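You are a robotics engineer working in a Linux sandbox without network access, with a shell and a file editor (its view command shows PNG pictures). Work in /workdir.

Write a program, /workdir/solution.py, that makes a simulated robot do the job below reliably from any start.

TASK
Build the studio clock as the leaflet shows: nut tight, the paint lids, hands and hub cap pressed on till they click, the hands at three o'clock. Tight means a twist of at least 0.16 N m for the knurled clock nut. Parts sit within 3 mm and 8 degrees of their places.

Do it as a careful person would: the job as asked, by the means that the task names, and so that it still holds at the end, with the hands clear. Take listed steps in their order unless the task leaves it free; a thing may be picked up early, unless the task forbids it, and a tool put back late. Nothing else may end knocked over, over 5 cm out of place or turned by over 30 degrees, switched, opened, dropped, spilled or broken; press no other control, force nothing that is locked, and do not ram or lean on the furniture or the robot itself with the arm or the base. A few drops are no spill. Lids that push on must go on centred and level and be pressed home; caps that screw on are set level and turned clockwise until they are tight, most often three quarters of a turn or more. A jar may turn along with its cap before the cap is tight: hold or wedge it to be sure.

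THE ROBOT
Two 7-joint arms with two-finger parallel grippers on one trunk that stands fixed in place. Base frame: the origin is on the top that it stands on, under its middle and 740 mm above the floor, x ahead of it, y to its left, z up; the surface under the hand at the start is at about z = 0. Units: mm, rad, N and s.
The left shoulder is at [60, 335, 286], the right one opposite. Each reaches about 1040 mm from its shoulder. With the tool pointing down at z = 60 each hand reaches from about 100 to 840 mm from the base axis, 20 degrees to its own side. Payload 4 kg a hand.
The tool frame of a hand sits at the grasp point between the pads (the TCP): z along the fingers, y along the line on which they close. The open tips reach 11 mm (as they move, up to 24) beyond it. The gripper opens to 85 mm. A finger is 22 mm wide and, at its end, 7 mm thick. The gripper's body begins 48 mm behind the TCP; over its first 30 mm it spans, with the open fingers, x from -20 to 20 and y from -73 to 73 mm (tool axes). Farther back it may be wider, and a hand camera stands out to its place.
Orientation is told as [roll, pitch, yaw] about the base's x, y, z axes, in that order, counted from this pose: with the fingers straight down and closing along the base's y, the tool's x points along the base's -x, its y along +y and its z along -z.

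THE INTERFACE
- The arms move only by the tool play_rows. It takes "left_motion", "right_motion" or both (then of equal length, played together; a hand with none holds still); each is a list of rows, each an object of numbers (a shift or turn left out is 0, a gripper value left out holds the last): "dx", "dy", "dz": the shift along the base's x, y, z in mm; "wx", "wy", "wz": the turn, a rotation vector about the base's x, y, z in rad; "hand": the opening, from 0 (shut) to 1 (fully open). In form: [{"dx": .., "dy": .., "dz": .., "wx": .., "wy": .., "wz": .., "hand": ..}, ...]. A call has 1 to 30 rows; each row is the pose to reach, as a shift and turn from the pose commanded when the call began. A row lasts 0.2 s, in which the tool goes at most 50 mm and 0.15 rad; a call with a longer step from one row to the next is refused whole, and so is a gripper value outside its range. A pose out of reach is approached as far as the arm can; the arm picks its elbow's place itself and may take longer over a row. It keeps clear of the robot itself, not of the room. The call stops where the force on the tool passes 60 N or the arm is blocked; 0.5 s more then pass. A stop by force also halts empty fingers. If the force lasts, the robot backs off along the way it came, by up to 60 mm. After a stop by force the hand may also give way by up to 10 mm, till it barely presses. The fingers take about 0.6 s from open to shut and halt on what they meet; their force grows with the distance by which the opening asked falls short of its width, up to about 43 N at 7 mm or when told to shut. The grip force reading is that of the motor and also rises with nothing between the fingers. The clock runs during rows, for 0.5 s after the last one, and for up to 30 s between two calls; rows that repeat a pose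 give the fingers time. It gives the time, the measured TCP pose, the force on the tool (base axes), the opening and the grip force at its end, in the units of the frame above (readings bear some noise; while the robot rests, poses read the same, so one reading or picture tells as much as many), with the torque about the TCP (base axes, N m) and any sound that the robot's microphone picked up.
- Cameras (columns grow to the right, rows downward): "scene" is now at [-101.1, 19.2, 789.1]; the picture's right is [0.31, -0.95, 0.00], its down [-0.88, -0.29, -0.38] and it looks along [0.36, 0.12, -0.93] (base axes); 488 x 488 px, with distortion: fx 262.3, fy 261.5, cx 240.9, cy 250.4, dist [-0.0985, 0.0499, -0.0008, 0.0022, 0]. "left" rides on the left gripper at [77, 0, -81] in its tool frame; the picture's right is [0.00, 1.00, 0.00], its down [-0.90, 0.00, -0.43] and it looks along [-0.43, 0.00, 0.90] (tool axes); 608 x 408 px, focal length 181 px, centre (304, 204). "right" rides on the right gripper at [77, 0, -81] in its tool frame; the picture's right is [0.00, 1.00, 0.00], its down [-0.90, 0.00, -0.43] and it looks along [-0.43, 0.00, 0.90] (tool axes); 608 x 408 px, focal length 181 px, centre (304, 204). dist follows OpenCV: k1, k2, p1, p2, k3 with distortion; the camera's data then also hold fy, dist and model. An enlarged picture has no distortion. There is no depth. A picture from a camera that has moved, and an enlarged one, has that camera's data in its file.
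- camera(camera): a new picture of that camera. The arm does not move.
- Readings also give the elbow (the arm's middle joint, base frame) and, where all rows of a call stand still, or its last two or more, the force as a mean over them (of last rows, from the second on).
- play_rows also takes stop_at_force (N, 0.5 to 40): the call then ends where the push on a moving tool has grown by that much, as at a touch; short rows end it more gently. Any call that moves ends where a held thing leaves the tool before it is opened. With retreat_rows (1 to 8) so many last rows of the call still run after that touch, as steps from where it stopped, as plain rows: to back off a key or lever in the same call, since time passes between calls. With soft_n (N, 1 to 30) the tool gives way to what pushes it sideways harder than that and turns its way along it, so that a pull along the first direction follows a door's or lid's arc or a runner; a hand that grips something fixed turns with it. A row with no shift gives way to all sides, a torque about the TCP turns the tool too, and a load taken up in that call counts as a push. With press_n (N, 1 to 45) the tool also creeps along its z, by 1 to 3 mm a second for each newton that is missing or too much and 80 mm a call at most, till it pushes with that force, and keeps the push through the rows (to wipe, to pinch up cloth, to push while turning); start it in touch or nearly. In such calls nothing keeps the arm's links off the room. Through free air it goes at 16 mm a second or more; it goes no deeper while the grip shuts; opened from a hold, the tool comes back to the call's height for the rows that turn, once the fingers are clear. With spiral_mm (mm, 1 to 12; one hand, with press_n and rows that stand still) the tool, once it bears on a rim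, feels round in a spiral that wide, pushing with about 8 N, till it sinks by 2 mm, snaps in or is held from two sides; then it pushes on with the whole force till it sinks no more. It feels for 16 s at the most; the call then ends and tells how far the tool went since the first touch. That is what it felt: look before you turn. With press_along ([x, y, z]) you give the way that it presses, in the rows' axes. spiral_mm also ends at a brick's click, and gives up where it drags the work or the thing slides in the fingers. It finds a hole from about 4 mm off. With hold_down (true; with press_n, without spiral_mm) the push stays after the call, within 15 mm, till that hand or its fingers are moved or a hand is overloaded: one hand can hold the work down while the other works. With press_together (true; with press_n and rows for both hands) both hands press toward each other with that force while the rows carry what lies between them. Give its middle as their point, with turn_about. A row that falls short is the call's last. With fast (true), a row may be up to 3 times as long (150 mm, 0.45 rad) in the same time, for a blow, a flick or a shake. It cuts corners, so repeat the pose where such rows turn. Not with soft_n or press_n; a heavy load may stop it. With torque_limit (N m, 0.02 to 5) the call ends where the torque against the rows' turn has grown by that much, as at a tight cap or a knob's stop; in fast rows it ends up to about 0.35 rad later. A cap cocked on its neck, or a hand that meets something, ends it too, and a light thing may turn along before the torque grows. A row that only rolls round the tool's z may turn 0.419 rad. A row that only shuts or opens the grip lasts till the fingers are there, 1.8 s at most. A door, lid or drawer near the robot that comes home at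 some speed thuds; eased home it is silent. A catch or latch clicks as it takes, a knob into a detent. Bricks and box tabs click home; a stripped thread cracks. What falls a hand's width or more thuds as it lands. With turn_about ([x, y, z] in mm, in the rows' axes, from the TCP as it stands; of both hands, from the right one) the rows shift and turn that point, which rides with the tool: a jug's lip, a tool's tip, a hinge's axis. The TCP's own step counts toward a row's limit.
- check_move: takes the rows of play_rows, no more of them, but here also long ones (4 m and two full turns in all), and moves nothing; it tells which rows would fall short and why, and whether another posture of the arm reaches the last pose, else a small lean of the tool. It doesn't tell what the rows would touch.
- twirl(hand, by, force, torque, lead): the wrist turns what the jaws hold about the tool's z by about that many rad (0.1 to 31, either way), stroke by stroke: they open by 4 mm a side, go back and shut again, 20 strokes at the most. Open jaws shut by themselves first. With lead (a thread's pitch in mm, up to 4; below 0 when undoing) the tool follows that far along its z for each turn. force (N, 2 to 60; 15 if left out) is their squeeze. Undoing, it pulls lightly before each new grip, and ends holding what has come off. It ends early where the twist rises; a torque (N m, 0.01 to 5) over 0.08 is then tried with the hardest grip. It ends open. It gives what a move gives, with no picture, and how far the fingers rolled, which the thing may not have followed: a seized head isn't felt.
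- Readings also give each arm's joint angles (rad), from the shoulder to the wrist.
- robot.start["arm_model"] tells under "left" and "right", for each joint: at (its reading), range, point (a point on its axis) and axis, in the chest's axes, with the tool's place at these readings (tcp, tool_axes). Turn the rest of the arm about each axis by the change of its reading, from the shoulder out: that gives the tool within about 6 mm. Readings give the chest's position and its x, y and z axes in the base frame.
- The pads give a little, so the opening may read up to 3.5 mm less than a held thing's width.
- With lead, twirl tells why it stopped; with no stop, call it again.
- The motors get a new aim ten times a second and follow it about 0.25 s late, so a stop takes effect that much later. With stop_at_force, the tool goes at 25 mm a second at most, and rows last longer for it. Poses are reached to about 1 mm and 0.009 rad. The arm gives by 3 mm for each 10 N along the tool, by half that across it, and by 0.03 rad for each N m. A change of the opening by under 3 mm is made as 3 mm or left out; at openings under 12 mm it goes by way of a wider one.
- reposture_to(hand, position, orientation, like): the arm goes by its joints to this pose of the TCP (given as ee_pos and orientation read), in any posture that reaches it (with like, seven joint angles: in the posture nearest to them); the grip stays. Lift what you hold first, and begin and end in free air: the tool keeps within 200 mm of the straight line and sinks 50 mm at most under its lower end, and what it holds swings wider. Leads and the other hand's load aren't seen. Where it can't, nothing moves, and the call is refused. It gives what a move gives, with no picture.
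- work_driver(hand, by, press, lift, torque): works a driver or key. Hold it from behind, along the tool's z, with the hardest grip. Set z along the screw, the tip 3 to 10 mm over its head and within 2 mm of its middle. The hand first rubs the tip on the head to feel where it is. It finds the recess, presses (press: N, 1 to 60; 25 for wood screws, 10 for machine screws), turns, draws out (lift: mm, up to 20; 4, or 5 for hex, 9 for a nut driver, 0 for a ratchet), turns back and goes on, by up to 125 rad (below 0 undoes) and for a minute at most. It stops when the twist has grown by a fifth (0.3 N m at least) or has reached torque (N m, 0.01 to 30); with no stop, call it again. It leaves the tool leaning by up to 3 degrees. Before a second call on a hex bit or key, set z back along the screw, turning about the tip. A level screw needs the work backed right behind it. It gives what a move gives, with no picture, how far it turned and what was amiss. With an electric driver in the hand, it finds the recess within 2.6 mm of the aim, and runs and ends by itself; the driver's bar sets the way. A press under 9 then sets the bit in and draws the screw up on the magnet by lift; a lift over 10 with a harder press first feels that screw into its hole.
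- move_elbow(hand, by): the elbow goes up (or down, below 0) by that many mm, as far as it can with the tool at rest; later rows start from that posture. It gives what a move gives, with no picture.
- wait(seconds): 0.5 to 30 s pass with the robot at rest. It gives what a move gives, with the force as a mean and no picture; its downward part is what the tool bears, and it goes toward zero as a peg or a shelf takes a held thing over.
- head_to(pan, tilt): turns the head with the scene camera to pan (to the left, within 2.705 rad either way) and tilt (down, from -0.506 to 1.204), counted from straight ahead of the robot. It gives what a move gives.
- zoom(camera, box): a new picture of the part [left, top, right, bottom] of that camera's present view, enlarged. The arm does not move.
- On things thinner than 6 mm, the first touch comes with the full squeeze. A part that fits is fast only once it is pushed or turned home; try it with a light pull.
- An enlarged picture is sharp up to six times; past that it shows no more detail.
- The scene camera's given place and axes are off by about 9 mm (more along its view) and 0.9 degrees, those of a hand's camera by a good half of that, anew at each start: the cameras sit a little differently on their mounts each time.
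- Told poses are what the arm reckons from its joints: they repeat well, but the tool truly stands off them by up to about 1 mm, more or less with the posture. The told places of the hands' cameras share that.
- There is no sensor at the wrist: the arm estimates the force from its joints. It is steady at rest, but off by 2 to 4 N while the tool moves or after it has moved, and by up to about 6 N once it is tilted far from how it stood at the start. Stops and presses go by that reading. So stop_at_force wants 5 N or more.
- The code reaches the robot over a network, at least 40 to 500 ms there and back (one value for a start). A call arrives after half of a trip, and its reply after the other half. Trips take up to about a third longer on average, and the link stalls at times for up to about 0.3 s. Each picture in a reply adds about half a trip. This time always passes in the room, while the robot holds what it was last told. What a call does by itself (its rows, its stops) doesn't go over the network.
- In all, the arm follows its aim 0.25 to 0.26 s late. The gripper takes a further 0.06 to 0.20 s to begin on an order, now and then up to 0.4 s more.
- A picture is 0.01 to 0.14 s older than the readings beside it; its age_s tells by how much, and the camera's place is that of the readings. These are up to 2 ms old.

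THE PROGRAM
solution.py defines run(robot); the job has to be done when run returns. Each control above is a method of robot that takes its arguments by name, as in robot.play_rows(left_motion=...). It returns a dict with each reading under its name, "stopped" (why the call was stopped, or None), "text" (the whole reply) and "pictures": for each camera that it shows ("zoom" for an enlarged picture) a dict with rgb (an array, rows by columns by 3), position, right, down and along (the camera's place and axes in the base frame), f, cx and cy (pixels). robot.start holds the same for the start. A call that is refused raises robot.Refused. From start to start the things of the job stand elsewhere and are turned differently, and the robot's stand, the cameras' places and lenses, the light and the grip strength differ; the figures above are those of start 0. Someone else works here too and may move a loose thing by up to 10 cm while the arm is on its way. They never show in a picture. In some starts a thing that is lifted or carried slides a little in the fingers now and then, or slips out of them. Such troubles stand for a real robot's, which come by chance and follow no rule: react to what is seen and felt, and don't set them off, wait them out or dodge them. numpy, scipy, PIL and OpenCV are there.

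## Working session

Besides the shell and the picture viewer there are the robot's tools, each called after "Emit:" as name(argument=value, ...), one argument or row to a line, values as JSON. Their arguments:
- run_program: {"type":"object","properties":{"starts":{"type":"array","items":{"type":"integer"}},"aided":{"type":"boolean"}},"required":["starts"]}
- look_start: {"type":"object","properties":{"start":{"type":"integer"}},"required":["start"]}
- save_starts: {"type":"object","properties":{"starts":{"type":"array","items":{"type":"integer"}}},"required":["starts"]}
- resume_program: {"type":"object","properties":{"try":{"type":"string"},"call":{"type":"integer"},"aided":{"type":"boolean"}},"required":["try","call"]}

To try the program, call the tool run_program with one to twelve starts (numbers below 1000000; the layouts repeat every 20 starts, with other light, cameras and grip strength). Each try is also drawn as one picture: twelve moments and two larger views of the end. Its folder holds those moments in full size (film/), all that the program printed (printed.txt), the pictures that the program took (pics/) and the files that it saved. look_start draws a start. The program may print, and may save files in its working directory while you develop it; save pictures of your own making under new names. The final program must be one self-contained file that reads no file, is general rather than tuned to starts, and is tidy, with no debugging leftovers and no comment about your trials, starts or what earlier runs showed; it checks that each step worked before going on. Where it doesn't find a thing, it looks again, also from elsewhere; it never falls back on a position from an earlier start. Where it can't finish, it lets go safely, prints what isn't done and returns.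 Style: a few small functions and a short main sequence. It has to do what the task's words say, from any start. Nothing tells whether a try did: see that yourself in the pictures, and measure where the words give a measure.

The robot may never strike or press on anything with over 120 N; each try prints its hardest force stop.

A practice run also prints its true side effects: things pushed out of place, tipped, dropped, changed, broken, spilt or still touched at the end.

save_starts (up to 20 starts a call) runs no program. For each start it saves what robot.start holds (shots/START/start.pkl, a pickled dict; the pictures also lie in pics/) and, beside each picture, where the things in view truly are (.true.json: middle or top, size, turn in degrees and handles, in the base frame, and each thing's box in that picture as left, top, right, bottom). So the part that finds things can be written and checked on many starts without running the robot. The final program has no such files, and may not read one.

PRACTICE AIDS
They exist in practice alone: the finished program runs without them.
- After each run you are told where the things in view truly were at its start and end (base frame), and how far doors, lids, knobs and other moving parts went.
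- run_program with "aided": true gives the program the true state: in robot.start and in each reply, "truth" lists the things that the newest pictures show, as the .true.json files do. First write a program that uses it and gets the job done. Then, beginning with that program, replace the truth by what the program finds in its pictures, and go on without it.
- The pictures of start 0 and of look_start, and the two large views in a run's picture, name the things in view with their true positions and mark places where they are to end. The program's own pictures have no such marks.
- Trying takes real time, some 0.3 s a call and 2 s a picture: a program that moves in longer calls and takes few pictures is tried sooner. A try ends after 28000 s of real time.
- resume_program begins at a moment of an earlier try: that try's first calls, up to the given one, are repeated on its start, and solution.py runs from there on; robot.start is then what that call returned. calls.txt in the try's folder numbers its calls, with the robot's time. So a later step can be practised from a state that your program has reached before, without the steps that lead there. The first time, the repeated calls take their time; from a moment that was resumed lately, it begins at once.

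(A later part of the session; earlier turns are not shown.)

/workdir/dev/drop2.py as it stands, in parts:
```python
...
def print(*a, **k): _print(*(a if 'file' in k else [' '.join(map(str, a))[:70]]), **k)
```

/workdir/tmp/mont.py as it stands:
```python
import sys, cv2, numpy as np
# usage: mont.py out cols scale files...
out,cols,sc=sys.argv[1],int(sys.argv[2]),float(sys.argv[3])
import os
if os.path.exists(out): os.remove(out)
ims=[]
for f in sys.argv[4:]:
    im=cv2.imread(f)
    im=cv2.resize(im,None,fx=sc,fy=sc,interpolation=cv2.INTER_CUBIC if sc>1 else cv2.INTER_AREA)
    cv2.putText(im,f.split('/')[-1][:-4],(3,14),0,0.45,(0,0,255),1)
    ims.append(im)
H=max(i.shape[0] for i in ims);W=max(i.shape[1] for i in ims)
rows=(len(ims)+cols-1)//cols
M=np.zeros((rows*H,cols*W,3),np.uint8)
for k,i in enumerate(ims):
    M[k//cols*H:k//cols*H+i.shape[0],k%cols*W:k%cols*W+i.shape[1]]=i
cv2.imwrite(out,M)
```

Emit:
run_program(
  starts=[192,199,203,210,194,195,196,197,198,205,209,213],
)

```text
start 192: the program ran to its end; ended at 1383 s after 805 calls; force stops 0; side effects: none; picture: runs/092_start192/film.png
truly, at the start (base frame, mm): clock back middle [202.0, 125.0, 15.0], turned 81.0 degrees; clock movement middle [438.0, 49.0, 31.0], turned 22.0 degrees; rubber gasket middle [240.0, -60.0, 17.0], turned -90.0 degrees; wooden palette middle [286.0, 411.0, 34.0], turned 8.0 degrees; brass washer middle [290.0, -60.0, 17.0], turned -90.0 degrees; knurled clock nut middle [348.0, -67.0, 13.0], turned -75.0 degrees; yellow paint lid middle [187.0, -37.0, 11.0], turned -120.0 degrees; orange paint lid middle [207.0, -299.0, 11.0], turned -74.0 degrees; red paint lid middle [299.0, -324.0, 11.0], turned 47.0 degrees; pink paint lid middle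 [372.0, -155.0, 11.0], turned -98.0 degrees; purple paint lid middle [225.0, -197.0, 11.0], turned -166.0 degrees; blue paint lid middle [322.0, -242.0, 11.0], turned -110.0 degrees; teal paint lid middle [306.0, -149.0, 11.0], turned -82.0 degrees; green paint lid middle [535.0, -120.0, 11.0], turned -20.0 degrees; brown paint lid middle [69.0, -143.0, 11.0], turned -75.0 degrees; black paint lid middle [457.0, -184.0, 11.0], turned -100.0 degrees
truly, at the end (base frame, mm): clock back middle [202.0, 126.0, 15.0], turned -123.0 degrees; wooden palette middle [222.0, 156.0, 26.0], turned -123.0 degrees; brass washer middle [202.0, 126.0, 31.0], turned -4.0 degrees; knurled clock nut middle [202.0, 126.0, 36.0], turned -108.0 degrees; yellow paint lid middle [269.0, 82.0, 36.0], turned -123.0 degrees; orange paint lid middle [239.0, 55.0, 36.0], turned -3.0 degrees; red paint lid middle [198.0, 46.0, 36.0], turned 13.0 degrees; pink paint lid middle [159.0, 59.0, 36.0], turned -27.0 degrees; purple paint lid middle [131.0, 89.0, 36.0], turned -124.0 degrees; blue paint lid middle [122.0, 130.0, 36.0], turned -97.0 degrees; teal paint lid middle [135.0, 169.0, 36.0], turned -85.0 degrees; green paint lid middle [166.0, 197.0, 36.0], turned -22.0 degrees; brown paint lid middle [206.0, 206.0, 36.0], turned -167.0 degrees; black paint lid middle [246.0, 193.0, 36.0], turned -44.0 degrees; grey paint lid middle [273.0, 162.0, 36.0], turned 128.0 degrees; white paint lid middle [282.0, 122.0, 36.0], turned -130.0 degrees

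start 199: the program ran to its end; ended at 1590 s after 871 calls; force stops 0; side effects: none; picture: runs/092_start199/film.png
truly, at the start (base frame, mm): clock back middle [267.0, 210.0, 15.0], turned 40.0 degrees; clock movement middle [431.0, -142.0, 31.0], turned -102.0 degrees; rubber gasket middle [153.0, -14.0, 17.0], turned -87.0 degrees; wooden palette middle [217.0, 524.0, 34.0], turned 5.0 degrees; brass washer middle [203.0, -12.0, 17.0], turned -87.0 degrees; knurled clock nut middle [250.0, -9.0, 13.0], turned -87.0 degrees; yellow paint lid middle [160.0, -101.0, 11.0], turned 69.0 degrees; orange paint lid middle [180.0, -261.0, 11.0], turned -130.0 degrees; red paint lid middle [303.0, -230.0, 11.0], turned 45.0 degrees; pink paint lid middle [304.0, -92.0, 11.0], turned -87.0 degrees; purple paint lid middle [330.0, -284.0, 11.0], turned 64.0 degrees; blue paint lid middle [173.0, -156.0, 11.0], turned -64.0 degrees; teal paint lid middle [260.0, -121.0, 11.0], turned -76.0 degrees; green paint lid middle [363.0, -97.0, 11.0], turned -93.0 degrees; brown paint lid middle [-29.0, -110.0, 11.0], turned 41.0 degrees; black paint lid middle [340.0, -163.0, 11.0], turned -97.0 degrees
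truly, at the end (base frame, mm): clock back middle [269.0, 210.0, 15.0], turned -96.0 degrees; wooden palette middle [272.0, 246.0, 26.0], turned -96.0 degrees; brass washer middle [268.0, 210.0, 31.0], turned -157.0 degrees; knurled clock nut middle [268.0, 210.0, 36.0], turned 175.0 degrees; yellow paint lid middle [348.0, 202.0, 36.0], turned 108.0 degrees; orange paint lid middle [333.0, 164.0, 36.0], turned 149.0 degrees; red paint lid middle [301.0, 138.0, 36.0], turned 69.0 degrees; pink paint lid middle [260.0, 131.0, 36.0], turned -63.0 degrees; purple paint lid middle [221.0, 146.0, 36.0], turned 138.0 degrees; blue paint lid middle [195.0, 178.0, 36.0], turned -24.0 degrees; teal paint lid middle [189.0, 219.0, 36.0], turned -97.0 degrees; green paint lid middle [204.0, 257.0, 36.0], turned -55.0 degrees; brown paint lid middle [236.0, 284.0, 36.0], turned 64.0 degrees; black paint lid middle [277.0, 290.0, 36.0], turned -28.0 degrees; grey paint lid middle [315.0, 275.0, 36.0], turned 175.0 degrees; white paint lid middle [341.0, 243.0, 36.0], turned -100.0 degrees

start 203: the program ran to its end; ended at 1579 s after 809 calls; force stops 0; side effects: none; picture: runs/092_start203/film.png
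truly, at the start (base frame, mm): clock back middle [301.0, 399.0, 15.0], turned 156.0 degrees; clock movement middle [10.0, 132.0, 31.0], turned 55.0 degrees; rubber gasket middle [190.0, 190.0, 17.0], turned -90.0 degrees; wooden palette middle [197.0, 714.0, 34.0], turned 18.0 degrees; brass washer middle [240.0, 190.0, 17.0], turned -90.0 degrees; knurled clock nut middle [287.0, 190.0, 13.0], turned -90.0 degrees; yellow paint lid middle [186.0, 94.0, 11.0], turned -78.0 degrees; orange paint lid middle [78.0, 32.0, 11.0], turned -49.0 degrees; red paint lid middle [355.0, 10.0, 11.0], turned 81.0 degrees; pink paint lid middle [303.0, 108.0, 11.0], turned -90.0 degrees; purple paint lid middle [219.0, -33.0, 11.0], turned -10.0 degrees; blue paint lid middle [309.0, 57.0, 11.0], turned -53.0 degrees; teal paint lid middle [262.0, 102.0, 11.0], turned -97.0 degrees; green paint lid middle [345.0, 106.0, 11.0], turned -93.0 degrees; brown paint lid middle [153.0, 22.0, 11.0], turned -96.0 degrees; black paint lid middle [440.0, 51.0, 11.0], turned -116.0 degrees
truly, at the end (base frame, mm): clock back middle [299.0, 399.0, 15.0], turned -83.0 degrees; wooden palette middle [295.0, 435.0, 26.0], turned -84.0 degrees; brass washer middle [299.0, 399.0, 31.0], turned -115.0 degrees; knurled clock nut middle [299.0, 398.0, 36.0], turned -175.0 degrees; yellow paint lid middle [379.0, 408.0, 36.0], turned -43.0 degrees; orange paint lid middle [372.0, 367.0, 36.0], turned -118.0 degrees; red paint lid middle [347.0, 334.0, 36.0], turned 86.0 degrees; pink paint lid middle [308.0, 319.0, 36.0], turned -85.0 degrees; purple paint lid middle [267.0, 326.0, 36.0], turned 27.0 degrees; blue paint lid middle [235.0, 352.0, 36.0], turned -47.0 degrees; teal paint lid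 middle [220.0, 390.0, 36.0], turned -45.0 degrees; green paint lid middle [226.0, 431.0, 36.0], turned -117.0 degrees; brown paint lid middle [252.0, 463.0, 36.0], turned -76.0 degrees; black paint lid middle [291.0, 478.0, 36.0], turned -110.0 degrees; grey paint lid middle [332.0, 472.0, 36.0], turned -72.0 degrees; white paint lid middle [364.0, 446.0, 36.0], turned -50.0 degrees

start 210: the program ran to its end; ended at 1528 s after 790 calls; force stops 0; side effects: none; picture: runs/092_start210/film.png
truly, at the start (base frame, mm): clock back middle [266.0, 307.0, 15.0], turned -82.0 degrees; clock movement middle [501.0, -125.0, 31.0], turned -172.0 degrees; rubber gasket middle [158.0, 125.0, 17.0], turned -90.0 degrees; wooden palette middle [286.0, 552.0, 34.0], turned 3.0 degrees; knurled clock nut middle [255.0, 124.0, 13.0], turned -90.0 degrees; yellow paint lid middle [102.0, 16.0, 11.0], turned 134.0 degrees; orange paint lid middle [122.0, -165.0, 11.0], turned 11.0 degrees; red paint lid middle [322.0, -182.0, 11.0], turned 153.0 degrees; pink paint lid middle [465.0, 94.0, 11.0], turned 120.0 degrees; purple paint lid middle [181.0, -129.0, 11.0], turned -34.0 degrees; blue paint lid middle [477.0, -38.0, 11.0], turned -103.0 degrees; teal paint lid middle [240.0, 14.0, 11.0], turned -89.0 degrees; green paint lid middle [343.0, -18.0, 11.0], turned -111.0 degrees; brown paint lid middle [166.0, -42.0, 11.0], turned 54.0 degrees; black paint lid middle [391.0, 19.0, 11.0], turned -121.0 degrees; grey paint lid middle [428.0, -139.0, 11.0], turned -112.0 degrees
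truly, at the end (base frame, mm): clock back middle [265.0, 306.0, 15.0], turned -163.0 degrees; clock movement middle [267.0, 300.0, 35.0], turned -163.0 degrees; wooden palette middle [300.0, 317.0, 26.0], turned -163.0 degrees; brass washer middle [265.0, 306.0, 31.0], turned 167.0 degrees; knurled clock nut middle [265.0, 306.0, 36.0], turned -78.0 degrees; yellow paint lid middle [289.0, 230.0, 36.0], turned 61.0 degrees; orange paint lid middle [248.0, 228.0, 36.0], turned 120.0 degrees; red paint lid middle [211.0, 247.0, 36.0], turned -99.0 degrees; pink paint lid middle [189.0, 282.0, 36.0], turned 47.0 degrees; purple paint lid middle [187.0, 323.0, 36.0], turned 148.0 degrees; blue paint lid middle [206.0, 360.0, 36.0], turned -86.0 degrees; teal paint lid middle [241.0, 382.0, 36.0], turned -87.0 degrees; green paint lid middle [283.0, 384.0, 36.0], turned -62.0 degrees; brown paint lid middle [319.0, 365.0, 36.0], turned 150.0 degrees; black paint lid middle [342.0, 330.0, 36.0], turned -104.0 degrees; grey paint lid middle [343.0, 288.0, 36.0], turned -95.0 degrees

start 194: the program ran to its end; ended at 1524 s after 771 calls; force stops 0; side effects: none; picture: runs/092_start194/film.png
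truly, at the start (base frame, mm): clock back middle [333.0, 261.0, 15.0], turned -33.0 degrees; clock movement middle [554.0, -65.0, 31.0], turned 72.0 degrees; rubber gasket middle [216.0, 52.0, 17.0], turned -92.0 degrees; wooden palette middle [389.0, 578.0, 34.0], turned -6.0 degrees; brass washer middle [266.0, 50.0, 17.0], turned -92.0 degrees; knurled clock nut middle [317.0, 61.0, 13.0], turned 143.0 degrees; yellow paint lid middle [136.0, 0.0, 11.0], turned 25.0 degrees; orange paint lid middle [265.0, -259.0, 11.0], turned -22.0 degrees; red paint lid middle [276.0, -204.0, 11.0], turned 101.0 degrees; pink paint lid middle [253.0, -47.0, 11.0], turned -105.0 degrees; purple paint lid middle [325.0, -152.0, 11.0], turned -85.0 degrees; blue paint lid middle [409.0, -82.0, 11.0], turned -86.0 degrees; teal paint lid middle [319.0, -37.0, 11.0], turned -86.0 degrees; green paint lid middle [459.0, -32.0, 11.0], turned -108.0 degrees; brown paint lid middle [153.0, -68.0, 11.0], turned 39.0 degrees; black paint lid middle [359.0, -104.0, 11.0], turned -27.0 degrees
truly, at the end (base frame, mm): wooden palette middle [312.0, 288.0, 26.0], turned -55.0 degrees; brass washer middle [333.0, 258.0, 31.0], turned -146.0 degrees; knurled clock nut middle [333.0, 259.0, 36.0], turned 74.0 degrees; yellow paint lid middle [398.0, 305.0, 36.0], turned 0.0 degrees; orange paint lid middle [412.0, 266.0, 36.0], turned -62.0 degrees; red paint lid middle [405.0, 225.0, 36.0], turned 152.0 degrees; pink paint lid middle [379.0, 194.0, 36.0], turned -82.0 degrees; purple paint lid middle [340.0, 179.0, 36.0], turned -139.0 degrees; blue paint lid middle [299.0, 186.0, 36.0], turned -61.0 degrees; teal paint lid middle [267.0, 212.0, 36.0], turned -96.0 degrees; green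 paint lid middle [253.0, 251.0, 36.0], turned -73.0 degrees; brown paint lid middle [260.0, 292.0, 36.0], turned -61.0 degrees; black paint lid middle [286.0, 324.0, 36.0], turned -22.0 degrees; grey paint lid middle [325.0, 338.0, 36.0], turned 136.0 degrees; white paint lid middle [366.0, 332.0, 36.0], turned -83.0 degrees; short clock hand middle [340.0, 248.0, 48.0], turned -54.0 degrees

start 195: the program ran to its end; ended at 1497 s after 783 calls; force stops 0; side effects: none; picture: runs/092_start195/film.png
truly, at the start (base frame, mm): clock back middle [266.0, 281.0, 15.0], turned 168.0 degrees; clock movement middle [512.0, -130.0, 31.0], turned -149.0 degrees; rubber gasket middle [218.0, 58.0, 17.0], turned -92.0 degrees; wooden palette middle [306.0, 560.0, 34.0], turned 7.0 degrees; brass washer middle [268.0, 56.0, 17.0], turned -92.0 degrees; knurled clock nut middle [315.0, 55.0, 13.0], turned -92.0 degrees; yellow paint lid middle [152.0, -86.0, 11.0], turned -10.0 degrees; orange paint lid middle [359.0, -223.0, 11.0], turned 70.0 degrees; red paint lid middle [342.0, -173.0, 11.0], turned 68.0 degrees; pink paint lid middle [350.0, -66.0, 11.0], turned -85.0 degrees; purple paint lid middle [225.0, -279.0, 11.0], turned 23.0 degrees; blue paint lid middle [231.0, -45.0, 11.0], turned 50.0 degrees; teal paint lid middle [295.0, -37.0, 11.0], turned -97.0 degrees; green paint lid middle [431.0, -36.0, 11.0], turned -68.0 degrees; brown paint lid middle [279.0, -159.0, 11.0], turned -78.0 degrees; black paint lid middle [512.0, -43.0, 11.0], turned -114.0 degrees
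truly, at the end (base frame, mm): clock back middle [268.0, 281.0, 15.0], turned 155.0 degrees; wooden palette middle [300.0, 265.0, 26.0], turned 155.0 degrees; brass washer middle [268.0, 281.0, 31.0], turned -12.0 degrees; knurled clock nut middle [267.0, 281.0, 36.0], turned -71.0 degrees; yellow paint lid middle [234.0, 208.0, 36.0], turned -4.0 degrees; orange paint lid middle [202.0, 234.0, 36.0], turned 75.0 degrees; red paint lid middle [188.0, 273.0, 36.0], turned 48.0 degrees; pink paint lid middle [195.0, 314.0, 36.0], turned -139.0 degrees; purple paint lid middle [222.0, 346.0, 36.0], turned -46.0 degrees; blue paint lid middle [261.0, 360.0, 36.0], turned 25.0 degrees; teal paint lid middle [301.0, 353.0, 36.0], turned -32.0 degrees; green paint lid middle [333.0, 326.0, 36.0], turned -33.0 degrees; brown paint lid middle [347.0, 287.0, 36.0], turned -103.0 degrees; black paint lid middle [340.0, 247.0, 36.0], turned -124.0 degrees; grey paint lid middle [314.0, 215.0, 36.0], turned 167.0 degrees; white paint lid middle [275.0, 201.0, 36.0], turned -34.0 degrees

start 196: the program ran to its end; ended at 1403 s after 768 calls; force stops 0; side effects: none; picture: runs/092_start196/film.png
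truly, at the start (base frame, mm): clock back middle [320.0, 275.0, 15.0], turned 160.0 degrees; clock movement middle [594.0, -90.0, 31.0], turned -40.0 degrees; rubber gasket middle [240.0, 40.0, 17.0], turned -90.0 degrees; wooden palette middle [247.0, 574.0, 34.0], turned -22.0 degrees; brass washer middle [290.0, 40.0, 17.0], turned -90.0 degrees; knurled clock nut middle [336.0, 51.0, 13.0], turned -37.0 degrees; yellow paint lid middle [210.0, -108.0, 11.0], turned -91.0 degrees; orange paint lid middle [105.0, -195.0, 11.0], turned 42.0 degrees; red paint lid middle [226.0, -195.0, 11.0], turned -119.0 degrees; pink paint lid middle [256.0, -65.0, 11.0], turned -102.0 degrees; purple paint lid middle [277.0, -182.0, 11.0], turned 168.0 degrees; blue paint lid middle [476.0, -111.0, 11.0], turned -98.0 degrees; teal paint lid middle [351.0, -80.0, 11.0], turned -93.0 degrees; green paint lid middle [434.0, -35.0, 11.0], turned -109.0 degrees; brown paint lid middle [71.0, -37.0, 11.0], turned -134.0 degrees; black paint lid middle [378.0, -171.0, 11.0], turned 119.0 degrees
truly, at the end (base frame, mm): wooden palette middle [320.0, 310.0, 26.0], turned -91.0 degrees; brass washer middle [319.0, 274.0, 31.0], turned -158.0 degrees; knurled clock nut middle [319.0, 274.0, 36.0], turned 19.0 degrees; yellow paint lid middle [399.0, 273.0, 36.0], turned -152.0 degrees; orange paint lid middle [388.0, 233.0, 36.0], turned 27.0 degrees; red paint lid middle [359.0, 204.0, 36.0], turned -149.0 degrees; pink paint lid middle [319.0, 194.0, 36.0], turned -43.0 degrees; purple paint lid middle [279.0, 205.0, 36.0], turned 169.0 degrees; blue paint lid middle [250.0, 235.0, 36.0], turned -98.0 degrees; teal paint lid middle [239.0, 275.0, 36.0], turned -93.0 degrees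; green paint lid middle [250.0, 315.0, 36.0], turned -80.0 degrees; brown paint lid middle [280.0, 344.0, 36.0], turned -89.0 degrees; black paint lid middle [320.0, 354.0, 36.0], turned 134.0 degrees; grey paint lid middle [360.0, 343.0, 36.0], turned 125.0 degrees; white paint lid middle [389.0, 313.0, 36.0], turned -45.0 degrees; short clock hand middle [319.0, 261.0, 48.0], turned -90.0 degrees

start 197: the program ran to its end; ended at 1432 s after 786 calls; force stops 0; side effects: none; picture: runs/092_start197/film.png
truly, at the start (base frame, mm): clock back middle [359.0, 284.0, 15.0], turned -109.0 degrees; clock movement middle [497.0, -110.0, 31.0], turned 34.0 degrees; rubber gasket middle [214.0, 65.0, 17.0], turned -87.0 degrees; wooden palette middle [293.0, 563.0, 34.0], turned 1.0 degrees; brass washer middle [264.0, 68.0, 17.0], turned -87.0 degrees; knurled clock nut middle [321.0, 83.0, 13.0], turned -28.0 degrees; yellow paint lid middle [223.0, -30.0, 11.0], turned -103.0 degrees; orange paint lid middle [162.0, -129.0, 11.0], turned 114.0 degrees; red paint lid middle [355.0, -180.0, 11.0], turned 17.0 degrees; pink paint lid middle [353.0, -26.0, 11.0], turned -89.0 degrees; purple paint lid middle [323.0, -257.0, 11.0], turned 27.0 degrees; blue paint lid middle [340.0, -89.0, 11.0], turned -94.0 degrees; teal paint lid middle [310.0, -21.0, 11.0], turned -93.0 degrees; green paint lid middle [395.0, -42.0, 11.0], turned -72.0 degrees; brown paint lid middle [94.0, 61.0, 11.0], turned 21.0 degrees; black paint lid middle [420.0, -100.0, 11.0], turned -116.0 degrees
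truly, at the end (base frame, mm): clock back middle [361.0, 284.0, 15.0], turned -29.0 degrees; wooden palette middle [328.0, 301.0, 26.0], turned -29.0 degrees; brass washer middle [360.0, 283.0, 31.0], turned -135.0 degrees; knurled clock nut middle [360.0, 284.0, 36.0], turned -76.0 degrees; yellow paint lid middle [399.0, 354.0, 36.0], turned -12.0 degrees; orange paint lid middle [428.0, 325.0, 36.0], turned -155.0 degrees; red paint lid middle [440.0, 285.0, 36.0], turned -11.0 degrees; pink paint lid middle [430.0, 245.0, 36.0], turned -56.0 degrees; purple paint lid middle [401.0, 215.0, 36.0], turned 103.0 degrees; blue paint lid middle [361.0, 204.0, 36.0], turned -92.0 degrees; teal paint lid middle [321.0, 214.0, 36.0], turned -92.0 degrees; green paint lid middle [291.0, 243.0, 36.0], turned -100.0 degrees; brown paint lid middle [280.0, 282.0, 36.0], turned -84.0 degrees; black paint lid middle [290.0, 323.0, 36.0], turned -84.0 degrees; grey paint lid middle [319.0, 352.0, 36.0], turned 73.0 degrees; white paint lid middle [359.0, 364.0, 36.0], turned -33.0 degrees

start 198: the program ran to its end; ended at 1802 s after 902 calls; force stops 0; side effects: none; picture: runs/092_start198/film.png
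truly, at the start (base frame, mm): clock back middle [186.0, 149.0, 15.0], turned 15.0 degrees; clock movement middle [430.0, 174.0, 31.0], turned 146.0 degrees; rubber gasket middle [218.0, -60.0, 17.0], turned -91.0 degrees; wooden palette middle [340.0, 423.0, 34.0], turned -7.0 degrees; brass washer middle [268.0, -61.0, 17.0], turned -91.0 degrees; knurled clock nut middle [244.0, -10.0, 11.0], turned 149.0 degrees; yellow paint lid middle [162.0, -78.0, 11.0], turned 61.0 degrees; orange paint lid middle [200.0, -161.0, 11.0], turned -109.0 degrees; red paint lid middle [224.0, -274.0, 11.0], turned 75.0 degrees; pink paint lid middle [339.0, -142.0, 11.0], turned 25.0 degrees; purple paint lid middle [285.0, -327.0, 11.0], turned 157.0 degrees; blue paint lid middle [362.0, -214.0, 11.0], turned -138.0 degrees; teal paint lid middle [263.0, -142.0, 11.0], turned -93.0 degrees; green paint lid middle [472.0, -148.0, 11.0], turned -62.0 degrees; brown paint lid middle [251.0, -212.0, 11.0], turned -112.0 degrees; black paint lid middle [422.0, -151.0, 11.0], turned 18.0 degrees
truly, at the end (base frame, mm): clock back middle [186.0, 150.0, 15.0], turned 41.0 degrees; wooden palette middle [159.0, 125.0, 26.0], turned 41.0 degrees; brass washer middle [187.0, 149.0, 31.0], turned 9.0 degrees; knurled clock nut middle [187.0, 149.0, 36.0], turned 152.0 degrees; yellow paint lid middle [134.0, 209.0, 36.0], turned 26.0 degrees; orange paint lid middle [171.0, 228.0, 36.0], turned -173.0 degrees; red paint lid middle [212.0, 225.0, 36.0], turned 100.0 degrees; pink paint lid middle [247.0, 201.0, 36.0], turned 21.0 degrees; purple paint lid middle [265.0, 164.0, 36.0], turned -162.0 degrees; blue paint lid middle [262.0, 123.0, 36.0], turned -113.0 degrees; teal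 paint lid middle [239.0, 89.0, 36.0], turned -127.0 degrees; green paint lid middle [201.0, 70.0, 36.0], turned -67.0 degrees; brown paint lid middle [160.0, 73.0, 36.0], turned -71.0 degrees; black paint lid middle [126.0, 97.0, 36.0], turned 51.0 degrees; grey paint lid middle [108.0, 134.0, 36.0], turned -27.0 degrees; white paint lid middle [111.0, 175.0, 36.0], turned -82.0 degrees

start 205: the program ran to its end; ended at 1527 s after 854 calls; force stops 0; side effects: none; picture: runs/092_start205/film.png
truly, at the start (base frame, mm): clock back middle [297.0, 248.0, 15.0], turned -64.0 degrees; clock movement middle [496.0, -143.0, 31.0], turned 103.0 degrees; rubber gasket middle [226.0, 38.0, 17.0], turned -87.0 degrees; wooden palette middle [275.0, 524.0, 34.0], turned -7.0 degrees; brass washer middle [275.0, 41.0, 17.0], turned -87.0 degrees; knurled clock nut middle [337.0, 2.0, 13.0], turned -110.0 degrees; yellow paint lid middle [110.0, 11.0, 11.0], turned 61.0 degrees; orange paint lid middle [155.0, -96.0, 11.0], turned -77.0 degrees; red paint lid middle [253.0, -46.0, 11.0], turned 73.0 degrees; pink paint lid middle [368.0, -50.0, 11.0], turned -91.0 degrees; purple paint lid middle [375.0, -201.0, 11.0], turned 38.0 degrees; blue paint lid middle [370.0, -151.0, 11.0], turned 2.0 degrees; teal paint lid middle [303.0, -50.0, 11.0], turned -99.0 degrees; green paint lid middle [414.0, -52.0, 11.0], turned -93.0 degrees; brown paint lid middle [282.0, -178.0, 11.0], turned 65.0 degrees; black paint lid middle [485.0, -78.0, 11.0], turned -96.0 degrees
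truly, at the end (base frame, mm): clock back middle [297.0, 247.0, 15.0], turned 9.0 degrees; wooden palette middle [262.0, 241.0, 26.0], turned 10.0 degrees; brass washer middle [298.0, 247.0, 31.0], turned -127.0 degrees; knurled clock nut middle [297.0, 247.0, 36.0], turned -58.0 degrees; yellow paint lid middle [284.0, 326.0, 36.0], turned 11.0 degrees; orange paint lid middle [325.0, 322.0, 36.0], turned -133.0 degrees; red paint lid middle [359.0, 298.0, 36.0], turned 98.0 degrees; pink paint lid middle [377.0, 260.0, 36.0], turned -37.0 degrees; purple paint lid middle [373.0, 219.0, 36.0], turned 62.0 degrees; blue paint lid middle [349.0, 185.0, 36.0], turned 26.0 degrees; teal paint lid middle [311.0, 168.0, 36.0], turned -132.0 degrees; green paint lid middle [270.0, 172.0, 36.0], turned -144.0 degrees; brown paint lid middle [236.0, 196.0, 36.0], turned 44.0 degrees; black paint lid middle [219.0, 233.0, 36.0], turned -87.0 degrees; grey paint lid middle [223.0, 274.0, 36.0], turned -150.0 degrees; white paint lid middle [247.0, 308.0, 36.0], turned 26.0 degrees

start 209: the program ran to its end; ended at 1503 s after 866 calls; force stops 0; side effects: none; picture: runs/092_start209/film.png
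truly, at the start (base frame, mm): clock back middle [324.0, 220.0, 15.0], turned 158.0 degrees; clock movement middle [432.0, -325.0, 31.0], turned 74.0 degrees; rubber gasket middle [229.0, 17.0, 17.0], turned -89.0 degrees; wooden palette middle [317.0, 504.0, 34.0], turned -1.0 degrees; brass washer middle [279.0, 18.0, 17.0], turned -89.0 degrees; knurled clock nut middle [326.0, 19.0, 13.0], turned -89.0 degrees; yellow paint lid middle [178.0, 55.0, 11.0], turned -107.0 degrees; orange paint lid middle [195.0, -222.0, 11.0], turned -99.0 degrees; red paint lid middle [366.0, -220.0, 11.0], turned -63.0 degrees; pink paint lid middle [354.0, -79.0, 11.0], turned -80.0 degrees; purple paint lid middle [314.0, -252.0, 11.0], turned -113.0 degrees; blue paint lid middle [462.0, -67.0, 11.0], turned -92.0 degrees; teal paint lid middle [207.0, -96.0, 11.0], turned -94.0 degrees; green paint lid middle [411.0, -93.0, 11.0], turned -70.0 degrees; brown paint lid middle [146.0, -102.0, 11.0], turned 41.0 degrees; black paint lid middle [373.0, -136.0, 11.0], turned -81.0 degrees
truly, at the end (base frame, mm): clock back middle [326.0, 218.0, 15.0], turned 18.0 degrees; wooden palette middle [292.0, 207.0, 26.0], turned 18.0 degrees; brass washer middle [326.0, 217.0, 31.0], turned -133.0 degrees; knurled clock nut middle [327.0, 218.0, 36.0], turned -164.0 degrees; yellow paint lid middle [301.0, 294.0, 36.0], turned -27.0 degrees; orange paint lid middle [343.0, 296.0, 36.0], turned -81.0 degrees; red paint lid middle [380.0, 277.0, 36.0], turned -60.0 degrees; pink paint lid middle [402.0, 243.0, 36.0], turned -18.0 degrees; purple paint lid middle [405.0, 201.0, 36.0], turned 175.0 degrees; blue paint lid middle [386.0, 164.0, 36.0], turned -59.0 degrees; teal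 paint lid middle [351.0, 142.0, 36.0], turned -76.0 degrees; green paint lid middle [310.0, 139.0, 36.0], turned -97.0 degrees; brown paint lid middle [273.0, 158.0, 36.0], turned -30.0 degrees; black paint lid middle [250.0, 193.0, 36.0], turned -79.0 degrees; grey paint lid middle [248.0, 234.0, 36.0], turned 126.0 degrees; white paint lid middle [267.0, 271.0, 36.0], turned -115.0 degrees

start 213: the program ran to its end; ended at 1704 s after 864 calls; force stops 0; side effects: none; picture: runs/092_start213/film.png
truly, at the start (base frame, mm): clock back middle [249.0, 640.0, 15.0], turned 121.0 degrees; clock movement middle [560.0, 211.0, 31.0], turned 54.0 degrees; rubber gasket middle [240.0, 440.0, 17.0], turned -90.0 degrees; wooden palette middle [283.0, 969.0, 34.0], turned 17.0 degrees; brass washer middle [290.0, 440.0, 17.0], turned -90.0 degrees; knurled clock nut middle [341.0, 410.0, 13.0], turned -82.0 degrees; orange paint lid middle [164.0, 207.0, 11.0], turned 106.0 degrees; red paint lid middle [254.0, 182.0, 11.0], turned -168.0 degrees; pink paint lid middle [360.0, 357.0, 11.0], turned -96.0 degrees; purple paint lid middle [206.0, 269.0, 11.0], turned 118.0 degrees; blue paint lid middle [449.0, 291.0, 11.0], turned 102.0 degrees; teal paint lid middle [193.0, 361.0, 11.0], turned -119.0 degrees; green paint lid middle [408.0, 358.0, 11.0], turned -90.0 degrees; brown paint lid middle [158.0, 311.0, 11.0], turned 24.0 degrees; black paint lid middle [477.0, 344.0, 11.0], turned -78.0 degrees; grey paint lid middle [393.0, 299.0, 11.0], turned -60.0 degrees
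truly, at the end (base frame, mm): clock back middle [248.0, 641.0, 15.0], turned 33.0 degrees; wooden palette middle [218.0, 621.0, 26.0], turned 33.0 degrees; brass washer middle [249.0, 641.0, 31.0], turned -57.0 degrees; knurled clock nut middle [249.0, 641.0, 36.0], turned -23.0 degrees; yellow paint lid middle [204.0, 708.0, 36.0], turned -173.0 degrees; pink paint lid middle [315.0, 685.0, 36.0], turned 28.0 degrees; purple paint lid middle [328.0, 646.0, 36.0], turned -27.0 degrees; blue paint lid middle [320.0, 605.0, 36.0], turned 151.0 degrees; teal paint lid middle [292.0, 574.0, 36.0], turned 4.0 degrees; green paint lid middle [253.0, 561.0, 36.0], turned -116.0 degrees; brown paint lid middle [213.0, 569.0, 36.0], turned -137.0 degrees; black paint lid middle [182.0, 597.0, 36.0], turned -58.0 degrees; grey paint lid middle [169.0, 636.0, 36.0], turned -87.0 degrees; short clock hand middle [260.0, 648.0, 48.0], turned 34.0 degrees; long clock hand middle [237.0, 659.0, 56.0], turned 32.0 degrees; brass hub cap middle [249.0, 641.0, 66.0], turned -33.0 degrees
```

```bash
cd /workdir && rm -f tmp/end/* && for d in runs/092_start*; do s=${d##*start}; f=$(ls $d/pics/*.png | sort -V | tail -2 | head -1); cp $f tmp/end/$s.png; echo "$d: printed=[$(cat $d/printed.txt | head -c 300)] camera at: $(awk '$4=="camera"{printf "%s ",$1}' $d/calls.txt)"; done; python3 tmp/mont.py tmp/end092.png 3 0.85 tmp/end/*.png
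```

```text
runs/092_start192: printed=[] camera at: 36 43 49 159 162 165 168 338 
runs/092_start194: printed=[] camera at: 36 42 49 152 154 157 160 163 336 
runs/092_start195: printed=[] camera at: 36 42 49 324 
runs/092_start196: printed=[] camera at: 36 42 49 151 154 157 160 327 
runs/092_start197: printed=[] camera at: 36 42 49 337 
runs/092_start198: printed=[] camera at: 36 43 49 148 151 154 157 350 677 685 692 698 
runs/092_start199: printed=[] camera at: 36 42 49 159 162 165 168 339 539 547 553 560 
runs/092_start203: printed=[] camera at: 36 42 49 182 185 188 191 356 
runs/092_start205: printed=[] camera at: 36 42 49 157 340 476 484 490 497 
runs/092_start209: printed=[] camera at: 36 42 49 158 161 165 171 175 179 183 187 192 196 200 204 208 212 216 225 253 256 259 262 434 
runs/092_start210: printed=[] camera at: 36 42 49 148 151 154 157 330 
runs/092_start213: printed=[] camera at: 5 7 22 28 34 144 147 150 153 326 
```

View /workdir/tmp/end092.png

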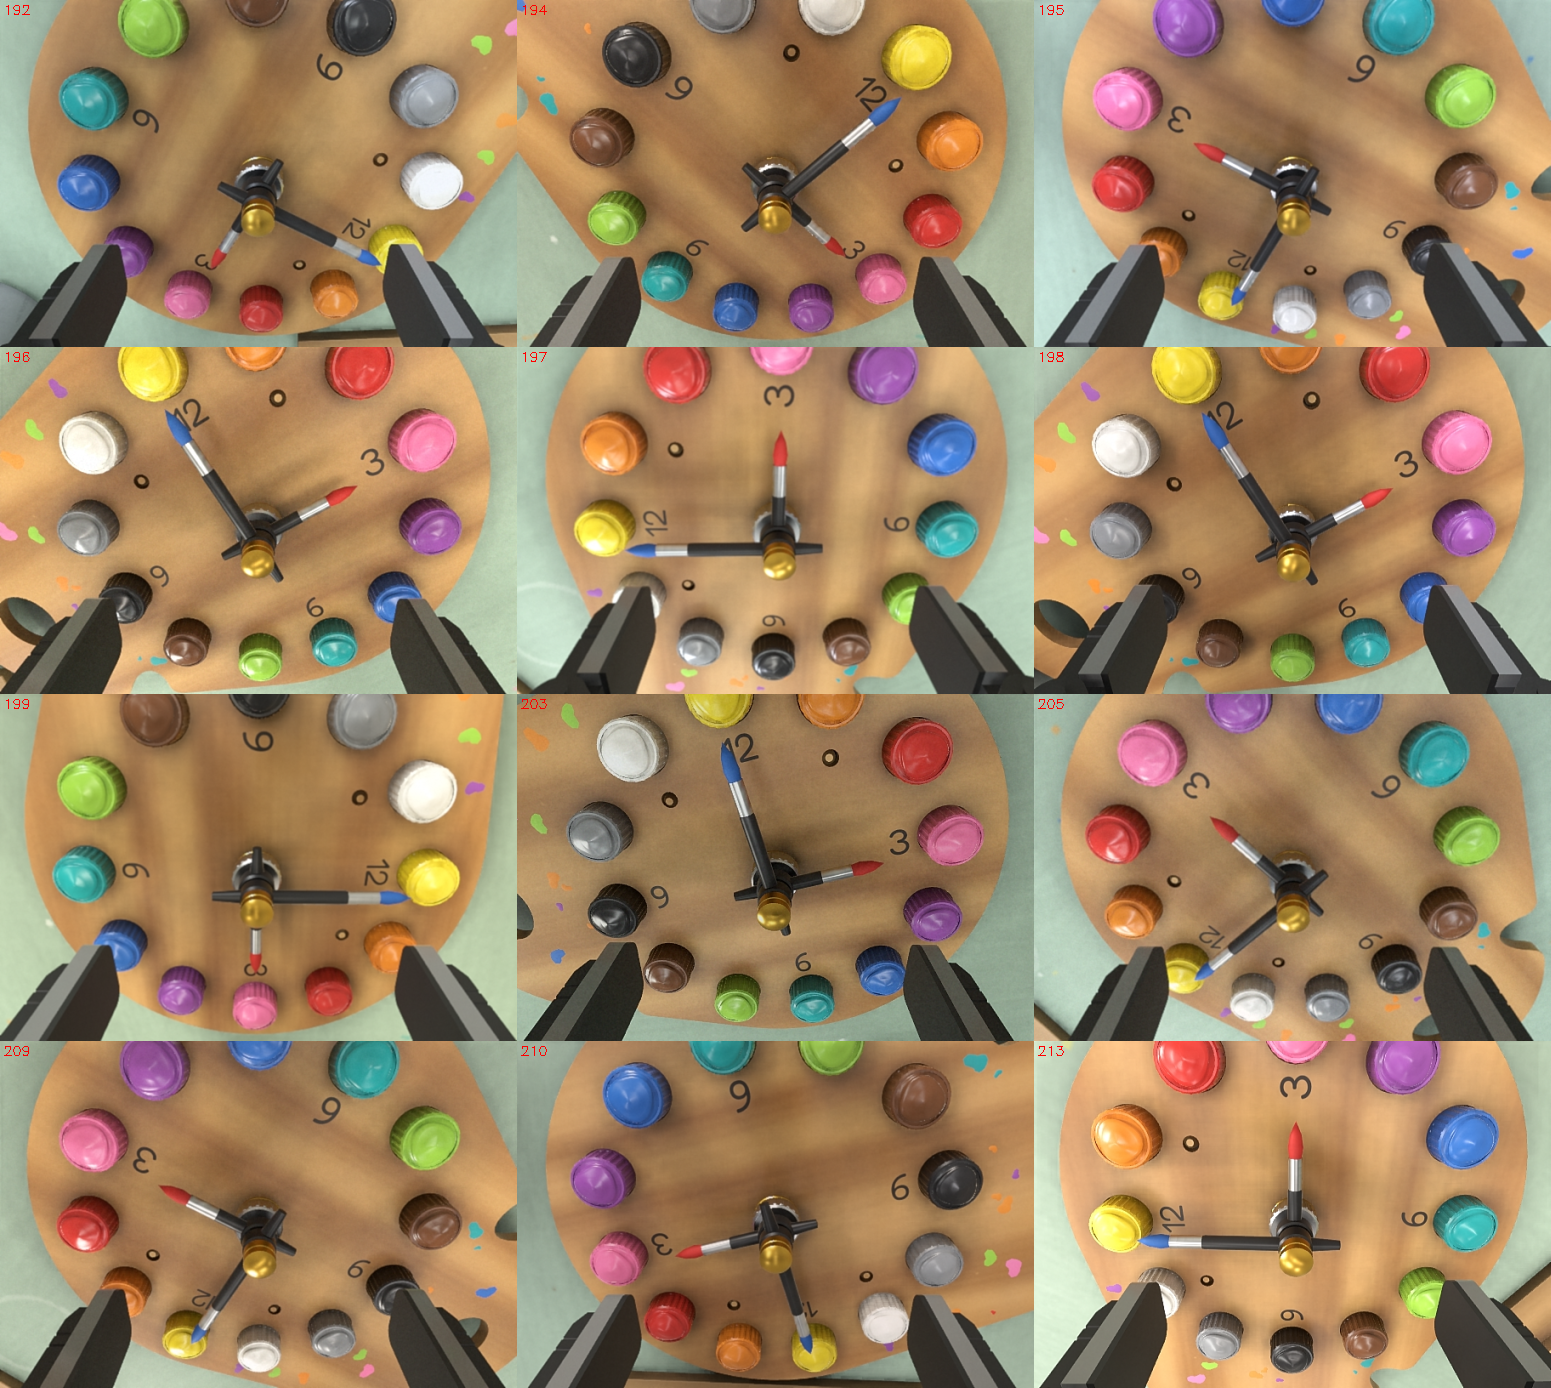

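```bash
cd /workdir && cat > tmp/around.py <<'EOF'
import sys,glob,os,re,shutil
# usage: around.py run call before after  -> copies pictures around a call
run,call,b,a=sys.argv[1],int(sys.argv[2]),int(sys.argv[3]),int(sys.argv[4])
calls=[l.split() for l in open(f'{run}/calls.txt') if l.split() and l.split()[0].isdigit()]
pc=[int(c[0]) for c in calls if c[3] in('zoom','camera')]
files=sorted(glob.glob(f'{run}/pics/*.png'),key=lambda f:int(re.match(r'\d+',os.path.basename(f)).group()))
print(len(pc),len(files),[os.path.basename(f) for f in files[:6]])
EOF
python3 tmp/around.py runs/092_start198 677 4 4; ls runs/092_start198/pics/*.png | sort -V | sed 's/.*\///' | tr '\n' ' ' | cut -c1-1500; echo; sed -n 660,706p runs/092_start198/calls.txt | tr '\n' ';'
```

```text
242 245 ['000_scene.png', '000_left.png', '000_right.png', '011_zoom.png', '014_zoom.png', '017_zoom.png']
000_left.png 000_right.png 000_scene.png 011_zoom.png 014_zoom.png 017_zoom.png 020_zoom.png 023_zoom.png 034_zoom.png 037_zoom.png 040_zoom.png 043_zoom.png 046_zoom.png 053_left.png 054_zoom.png 055_zoom.png 056_zoom.png 057_zoom.png 061_right.png 062_zoom.png 064_zoom.png 065_zoom.png 066_zoom.png 069_right.png 070_zoom.png 071_zoom.png 072_zoom.png 073_zoom.png 080_zoom.png 087_zoom.png 095_zoom.png 096_zoom.png 103_zoom.png 104_zoom.png 106_zoom.png 107_zoom.png 111_zoom.png 116_zoom.png 124_zoom.png 125_zoom.png 134_zoom.png 145_zoom.png 146_zoom.png 148_zoom.png 156_zoom.png 165_zoom.png 166_zoom.png 169_zoom.png 174_zoom.png 180_left.png 183_left.png 187_left.png 190_left.png 195_zoom.png 196_zoom.png 198_zoom.png 199_zoom.png 208_zoom.png 213_zoom.png 220_zoom.png 221_zoom.png 227_zoom.png 228_zoom.png 229_zoom.png 230_zoom.png 234_zoom.png 238_zoom.png 254_zoom.png 258_zoom.png 264_zoom.png 265_zoom.png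 274_zoom.png 280_zoom.png 287_zoom.png 293_zoom.png 300_zoom.png 306_zoom.png 313_zoom.png 319_zoom.png 321_zoom.png 323_zoom.png 325_zoom.png 327_zoom.png 329_zoom.png 331_zoom.png 334_zoom.png 336_zoom.png 338_zoom.png 340_zoom.png 345_zoom.png 347_zoom.png 349_zoom.png 351_zoom.png 353_zoom.png 355_zoom.png 357_zoom.png 359_zoom.png 361_zoom.png 364_zoom.png 366_zoom.png 368_zoom.png 370_zoom.png 372_zoom.png 374_zoom.png 376_zoom.png 378_zoom.png 380_zoom.png 382_zoom.png 384_zoom.png 386_zoom.png 395_left.png 401_zoom.png 403_zoom.png 404_zoom.png 409_zoom.png 4

660 1336.8 s zoom;661 1338.4 s check_move;662 1341.0 s play_rows;663 1344.8 s play_rows;664 1345.0 s zoom;665 1346.2 s play_rows;666 1349.1 s play_rows;667 1350.3 s play_rows;668 1351.2 s play_rows;669 1353.5 s play_rows;670 1354.6 s play_rows;671 1358.2 s play_rows;672 1362.1 s reposture_to;673 1363.0 s play_rows;674 1364.8 s play_rows;675 1369.4 s reposture_to;676 1375.3 s reposture_to;677 1375.5 s camera;678 1379.8 s reposture_to;679 1380.7 s play_rows;680 1386.0 s play_rows;681 1386.3 s zoom;682 1387.0 s zoom;683 1392.0 s play_rows;684 1395.2 s reposture_to;685 1395.5 s camera;686 1395.8 s zoom;687 1396.2 s zoom;688 1396.6 s zoom;689 1397.0 s zoom;690 1403.2 s reposture_to;691 1410.4 s reposture_to;692 1410.7 s camera;693 1411.0 s zoom;694 1411.4 s zoom;695 1411.8 s zoom;696 1412.2 s zoom;697 1419.0 s reposture_to;698 1419.2 s camera;699 1419.6 s zoom;700 1420.0 s zoom;701 1420.4 s zoom;702 1420.9 s zoom;703 1428.4 s reposture_to;704 1433.1 s reposture_to;705 1434.0 s play_rows;706 1434.3 s check_move;
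```

```bash
cd /workdir && cat > tmp/around.py <<'EOF'
import glob,os,re,shutil,subprocess
os.makedirs('tmp/ar',exist_ok=True)
out=[]
for run,sel in (('198',(677,2,2)),('199',(539,2,2)),('205',(476,2,2)),('209',None)):
    d=f'runs/092_start{run}'
    calls=[l.split() for l in open(f'{d}/calls.txt') if l.split() and l.split()[0].isdigit()]
    pc=[int(c[0]) for c in calls if c[3] in('zoom','camera')]
    files=sorted(glob.glob(f'{d}/pics/*.png'),key=lambda f:int(re.match(r'\d+',os.path.basename(f)).group()))[3:]
    if sel:
        i=pc.index(sel[0]); idx=[i-1,i,i+18,i+19]
        print(run,[(c[0],c[3]) for c in calls if pc[i-1]<=int(c[0])<=pc[i]])
    else:
        idx=[pc.index(c) for c in (158,171,216,262)]
    for k in idx:
        f=f'tmp/ar/{run}_c{pc[k]}.png'; shutil.copy(files[k],f); out.append(f)
subprocess.run(['python3','tmp/mont.py','tmp/ar.png','4','0.7',*out])
EOF
python3 tmp/around.py
```

```text
198 [('664', 'zoom'), ('665', 'play_rows'), ('666', 'play_rows'), ('667', 'play_rows'), ('668', 'play_rows'), ('669', 'play_rows'), ('670', 'play_rows'), ('671', 'play_rows'), ('672', 'reposture_to'), ('673', 'play_rows'), ('674', 'play_rows'), ('675', 'reposture_to'), ('676', 'reposture_to'), ('677', 'camera')]
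199 [('526', 'zoom'), ('527', 'play_rows'), ('528', 'play_rows'), ('529', 'play_rows'), ('530', 'play_rows'), ('531', 'play_rows'), ('532', 'play_rows'), ('533', 'play_rows'), ('534', 'reposture_to'), ('535', 'play_rows'), ('536', 'play_rows'), ('537', 'reposture_to'), ('538', 'reposture_to'), ('539', 'camera')]
205 [('464', 'zoom'), ('465', 'play_rows'), ('466', 'play_rows'), ('467', 'play_rows'), ('468', 'play_rows'), ('469', 'play_rows'), ('470', 'play_rows'), ('471', 'play_rows'), ('472', 'reposture_to'), ('473', 'play_rows'), ('474', 'play_rows'), ('475', 'reposture_to'), ('476', 'camera')]
```

View /workdir/tmp/ar.png

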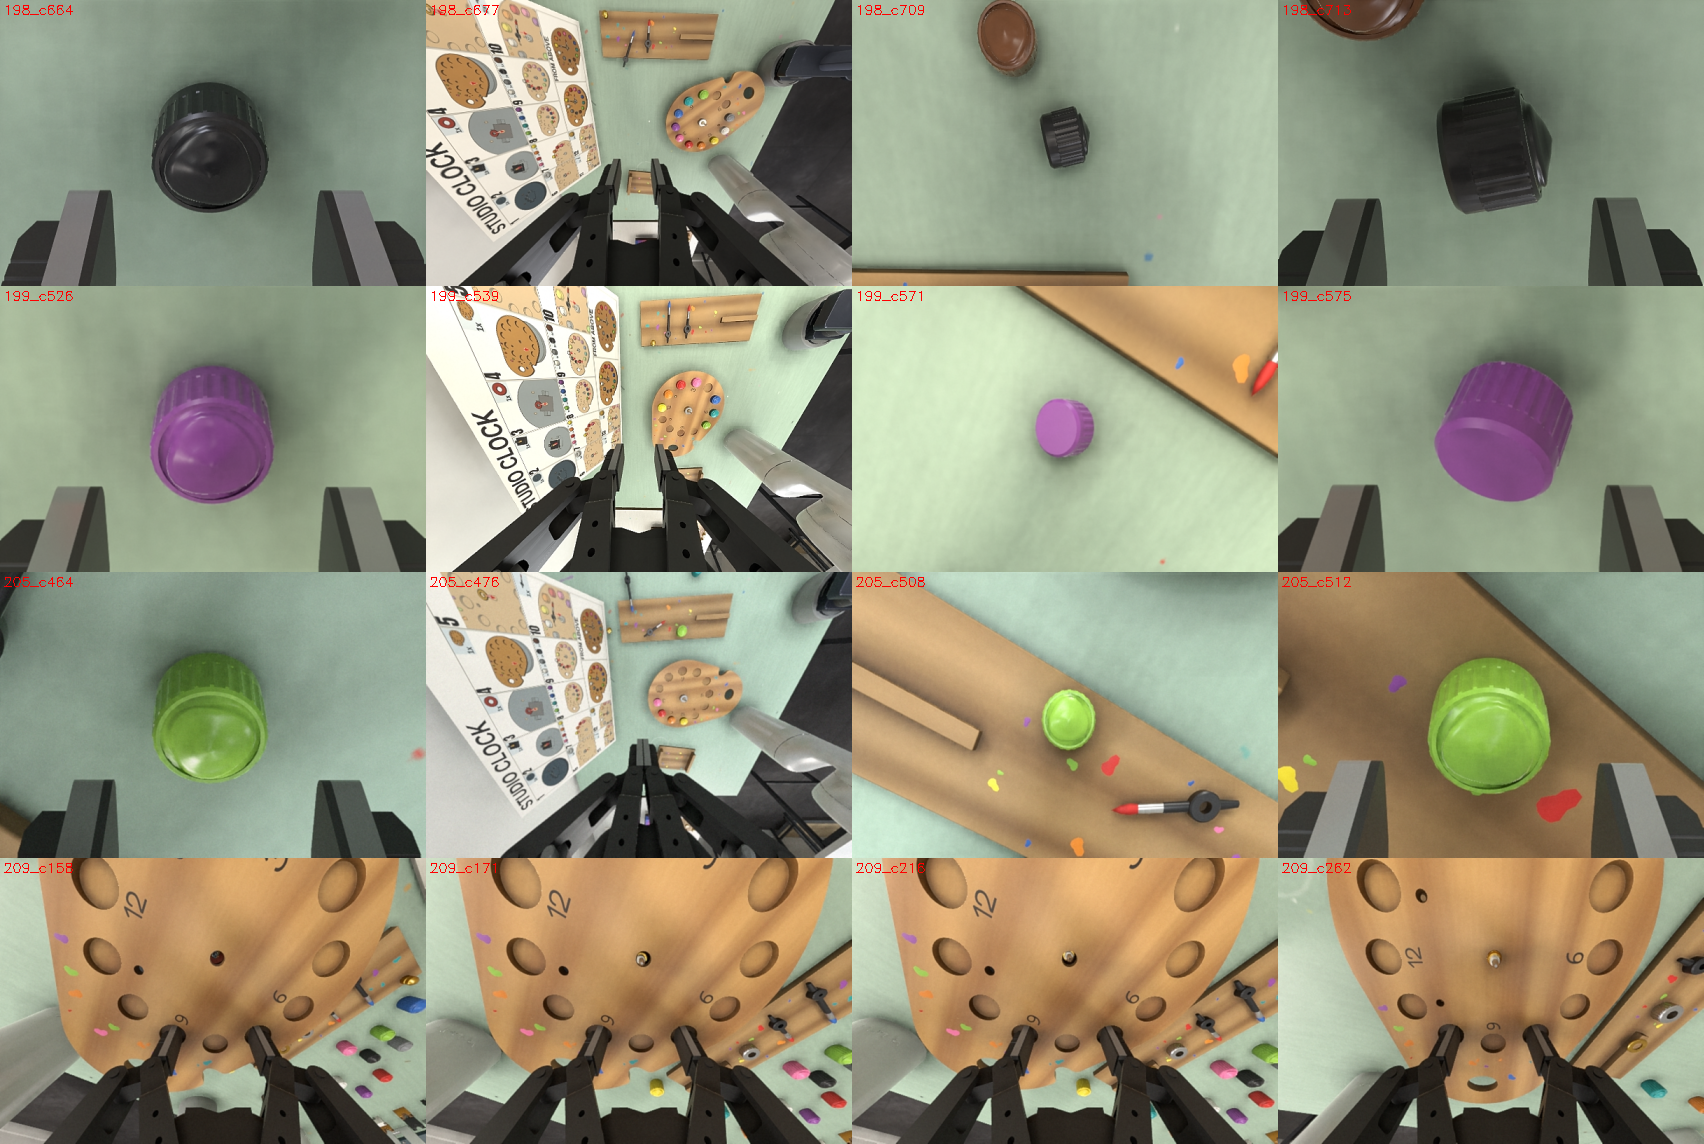

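```bash
cd /workdir && cmp solution.py runs/092_start213/solution.py && cmp solution.py runs/091_start172/solution.py && echo same; grep -n -i "open(\|pickle\|imwrite\|truth\|debug\|\.save" solution.py; grep -n "print(" solution.py
```

```text
same
2003:            print(f"The {part.name} does not seem to be in its place.")
2005:        print(f"Stopped: {trouble}. Not fitted:", ", ".join(part.name for part in STEPS if part not in bench.built))
```

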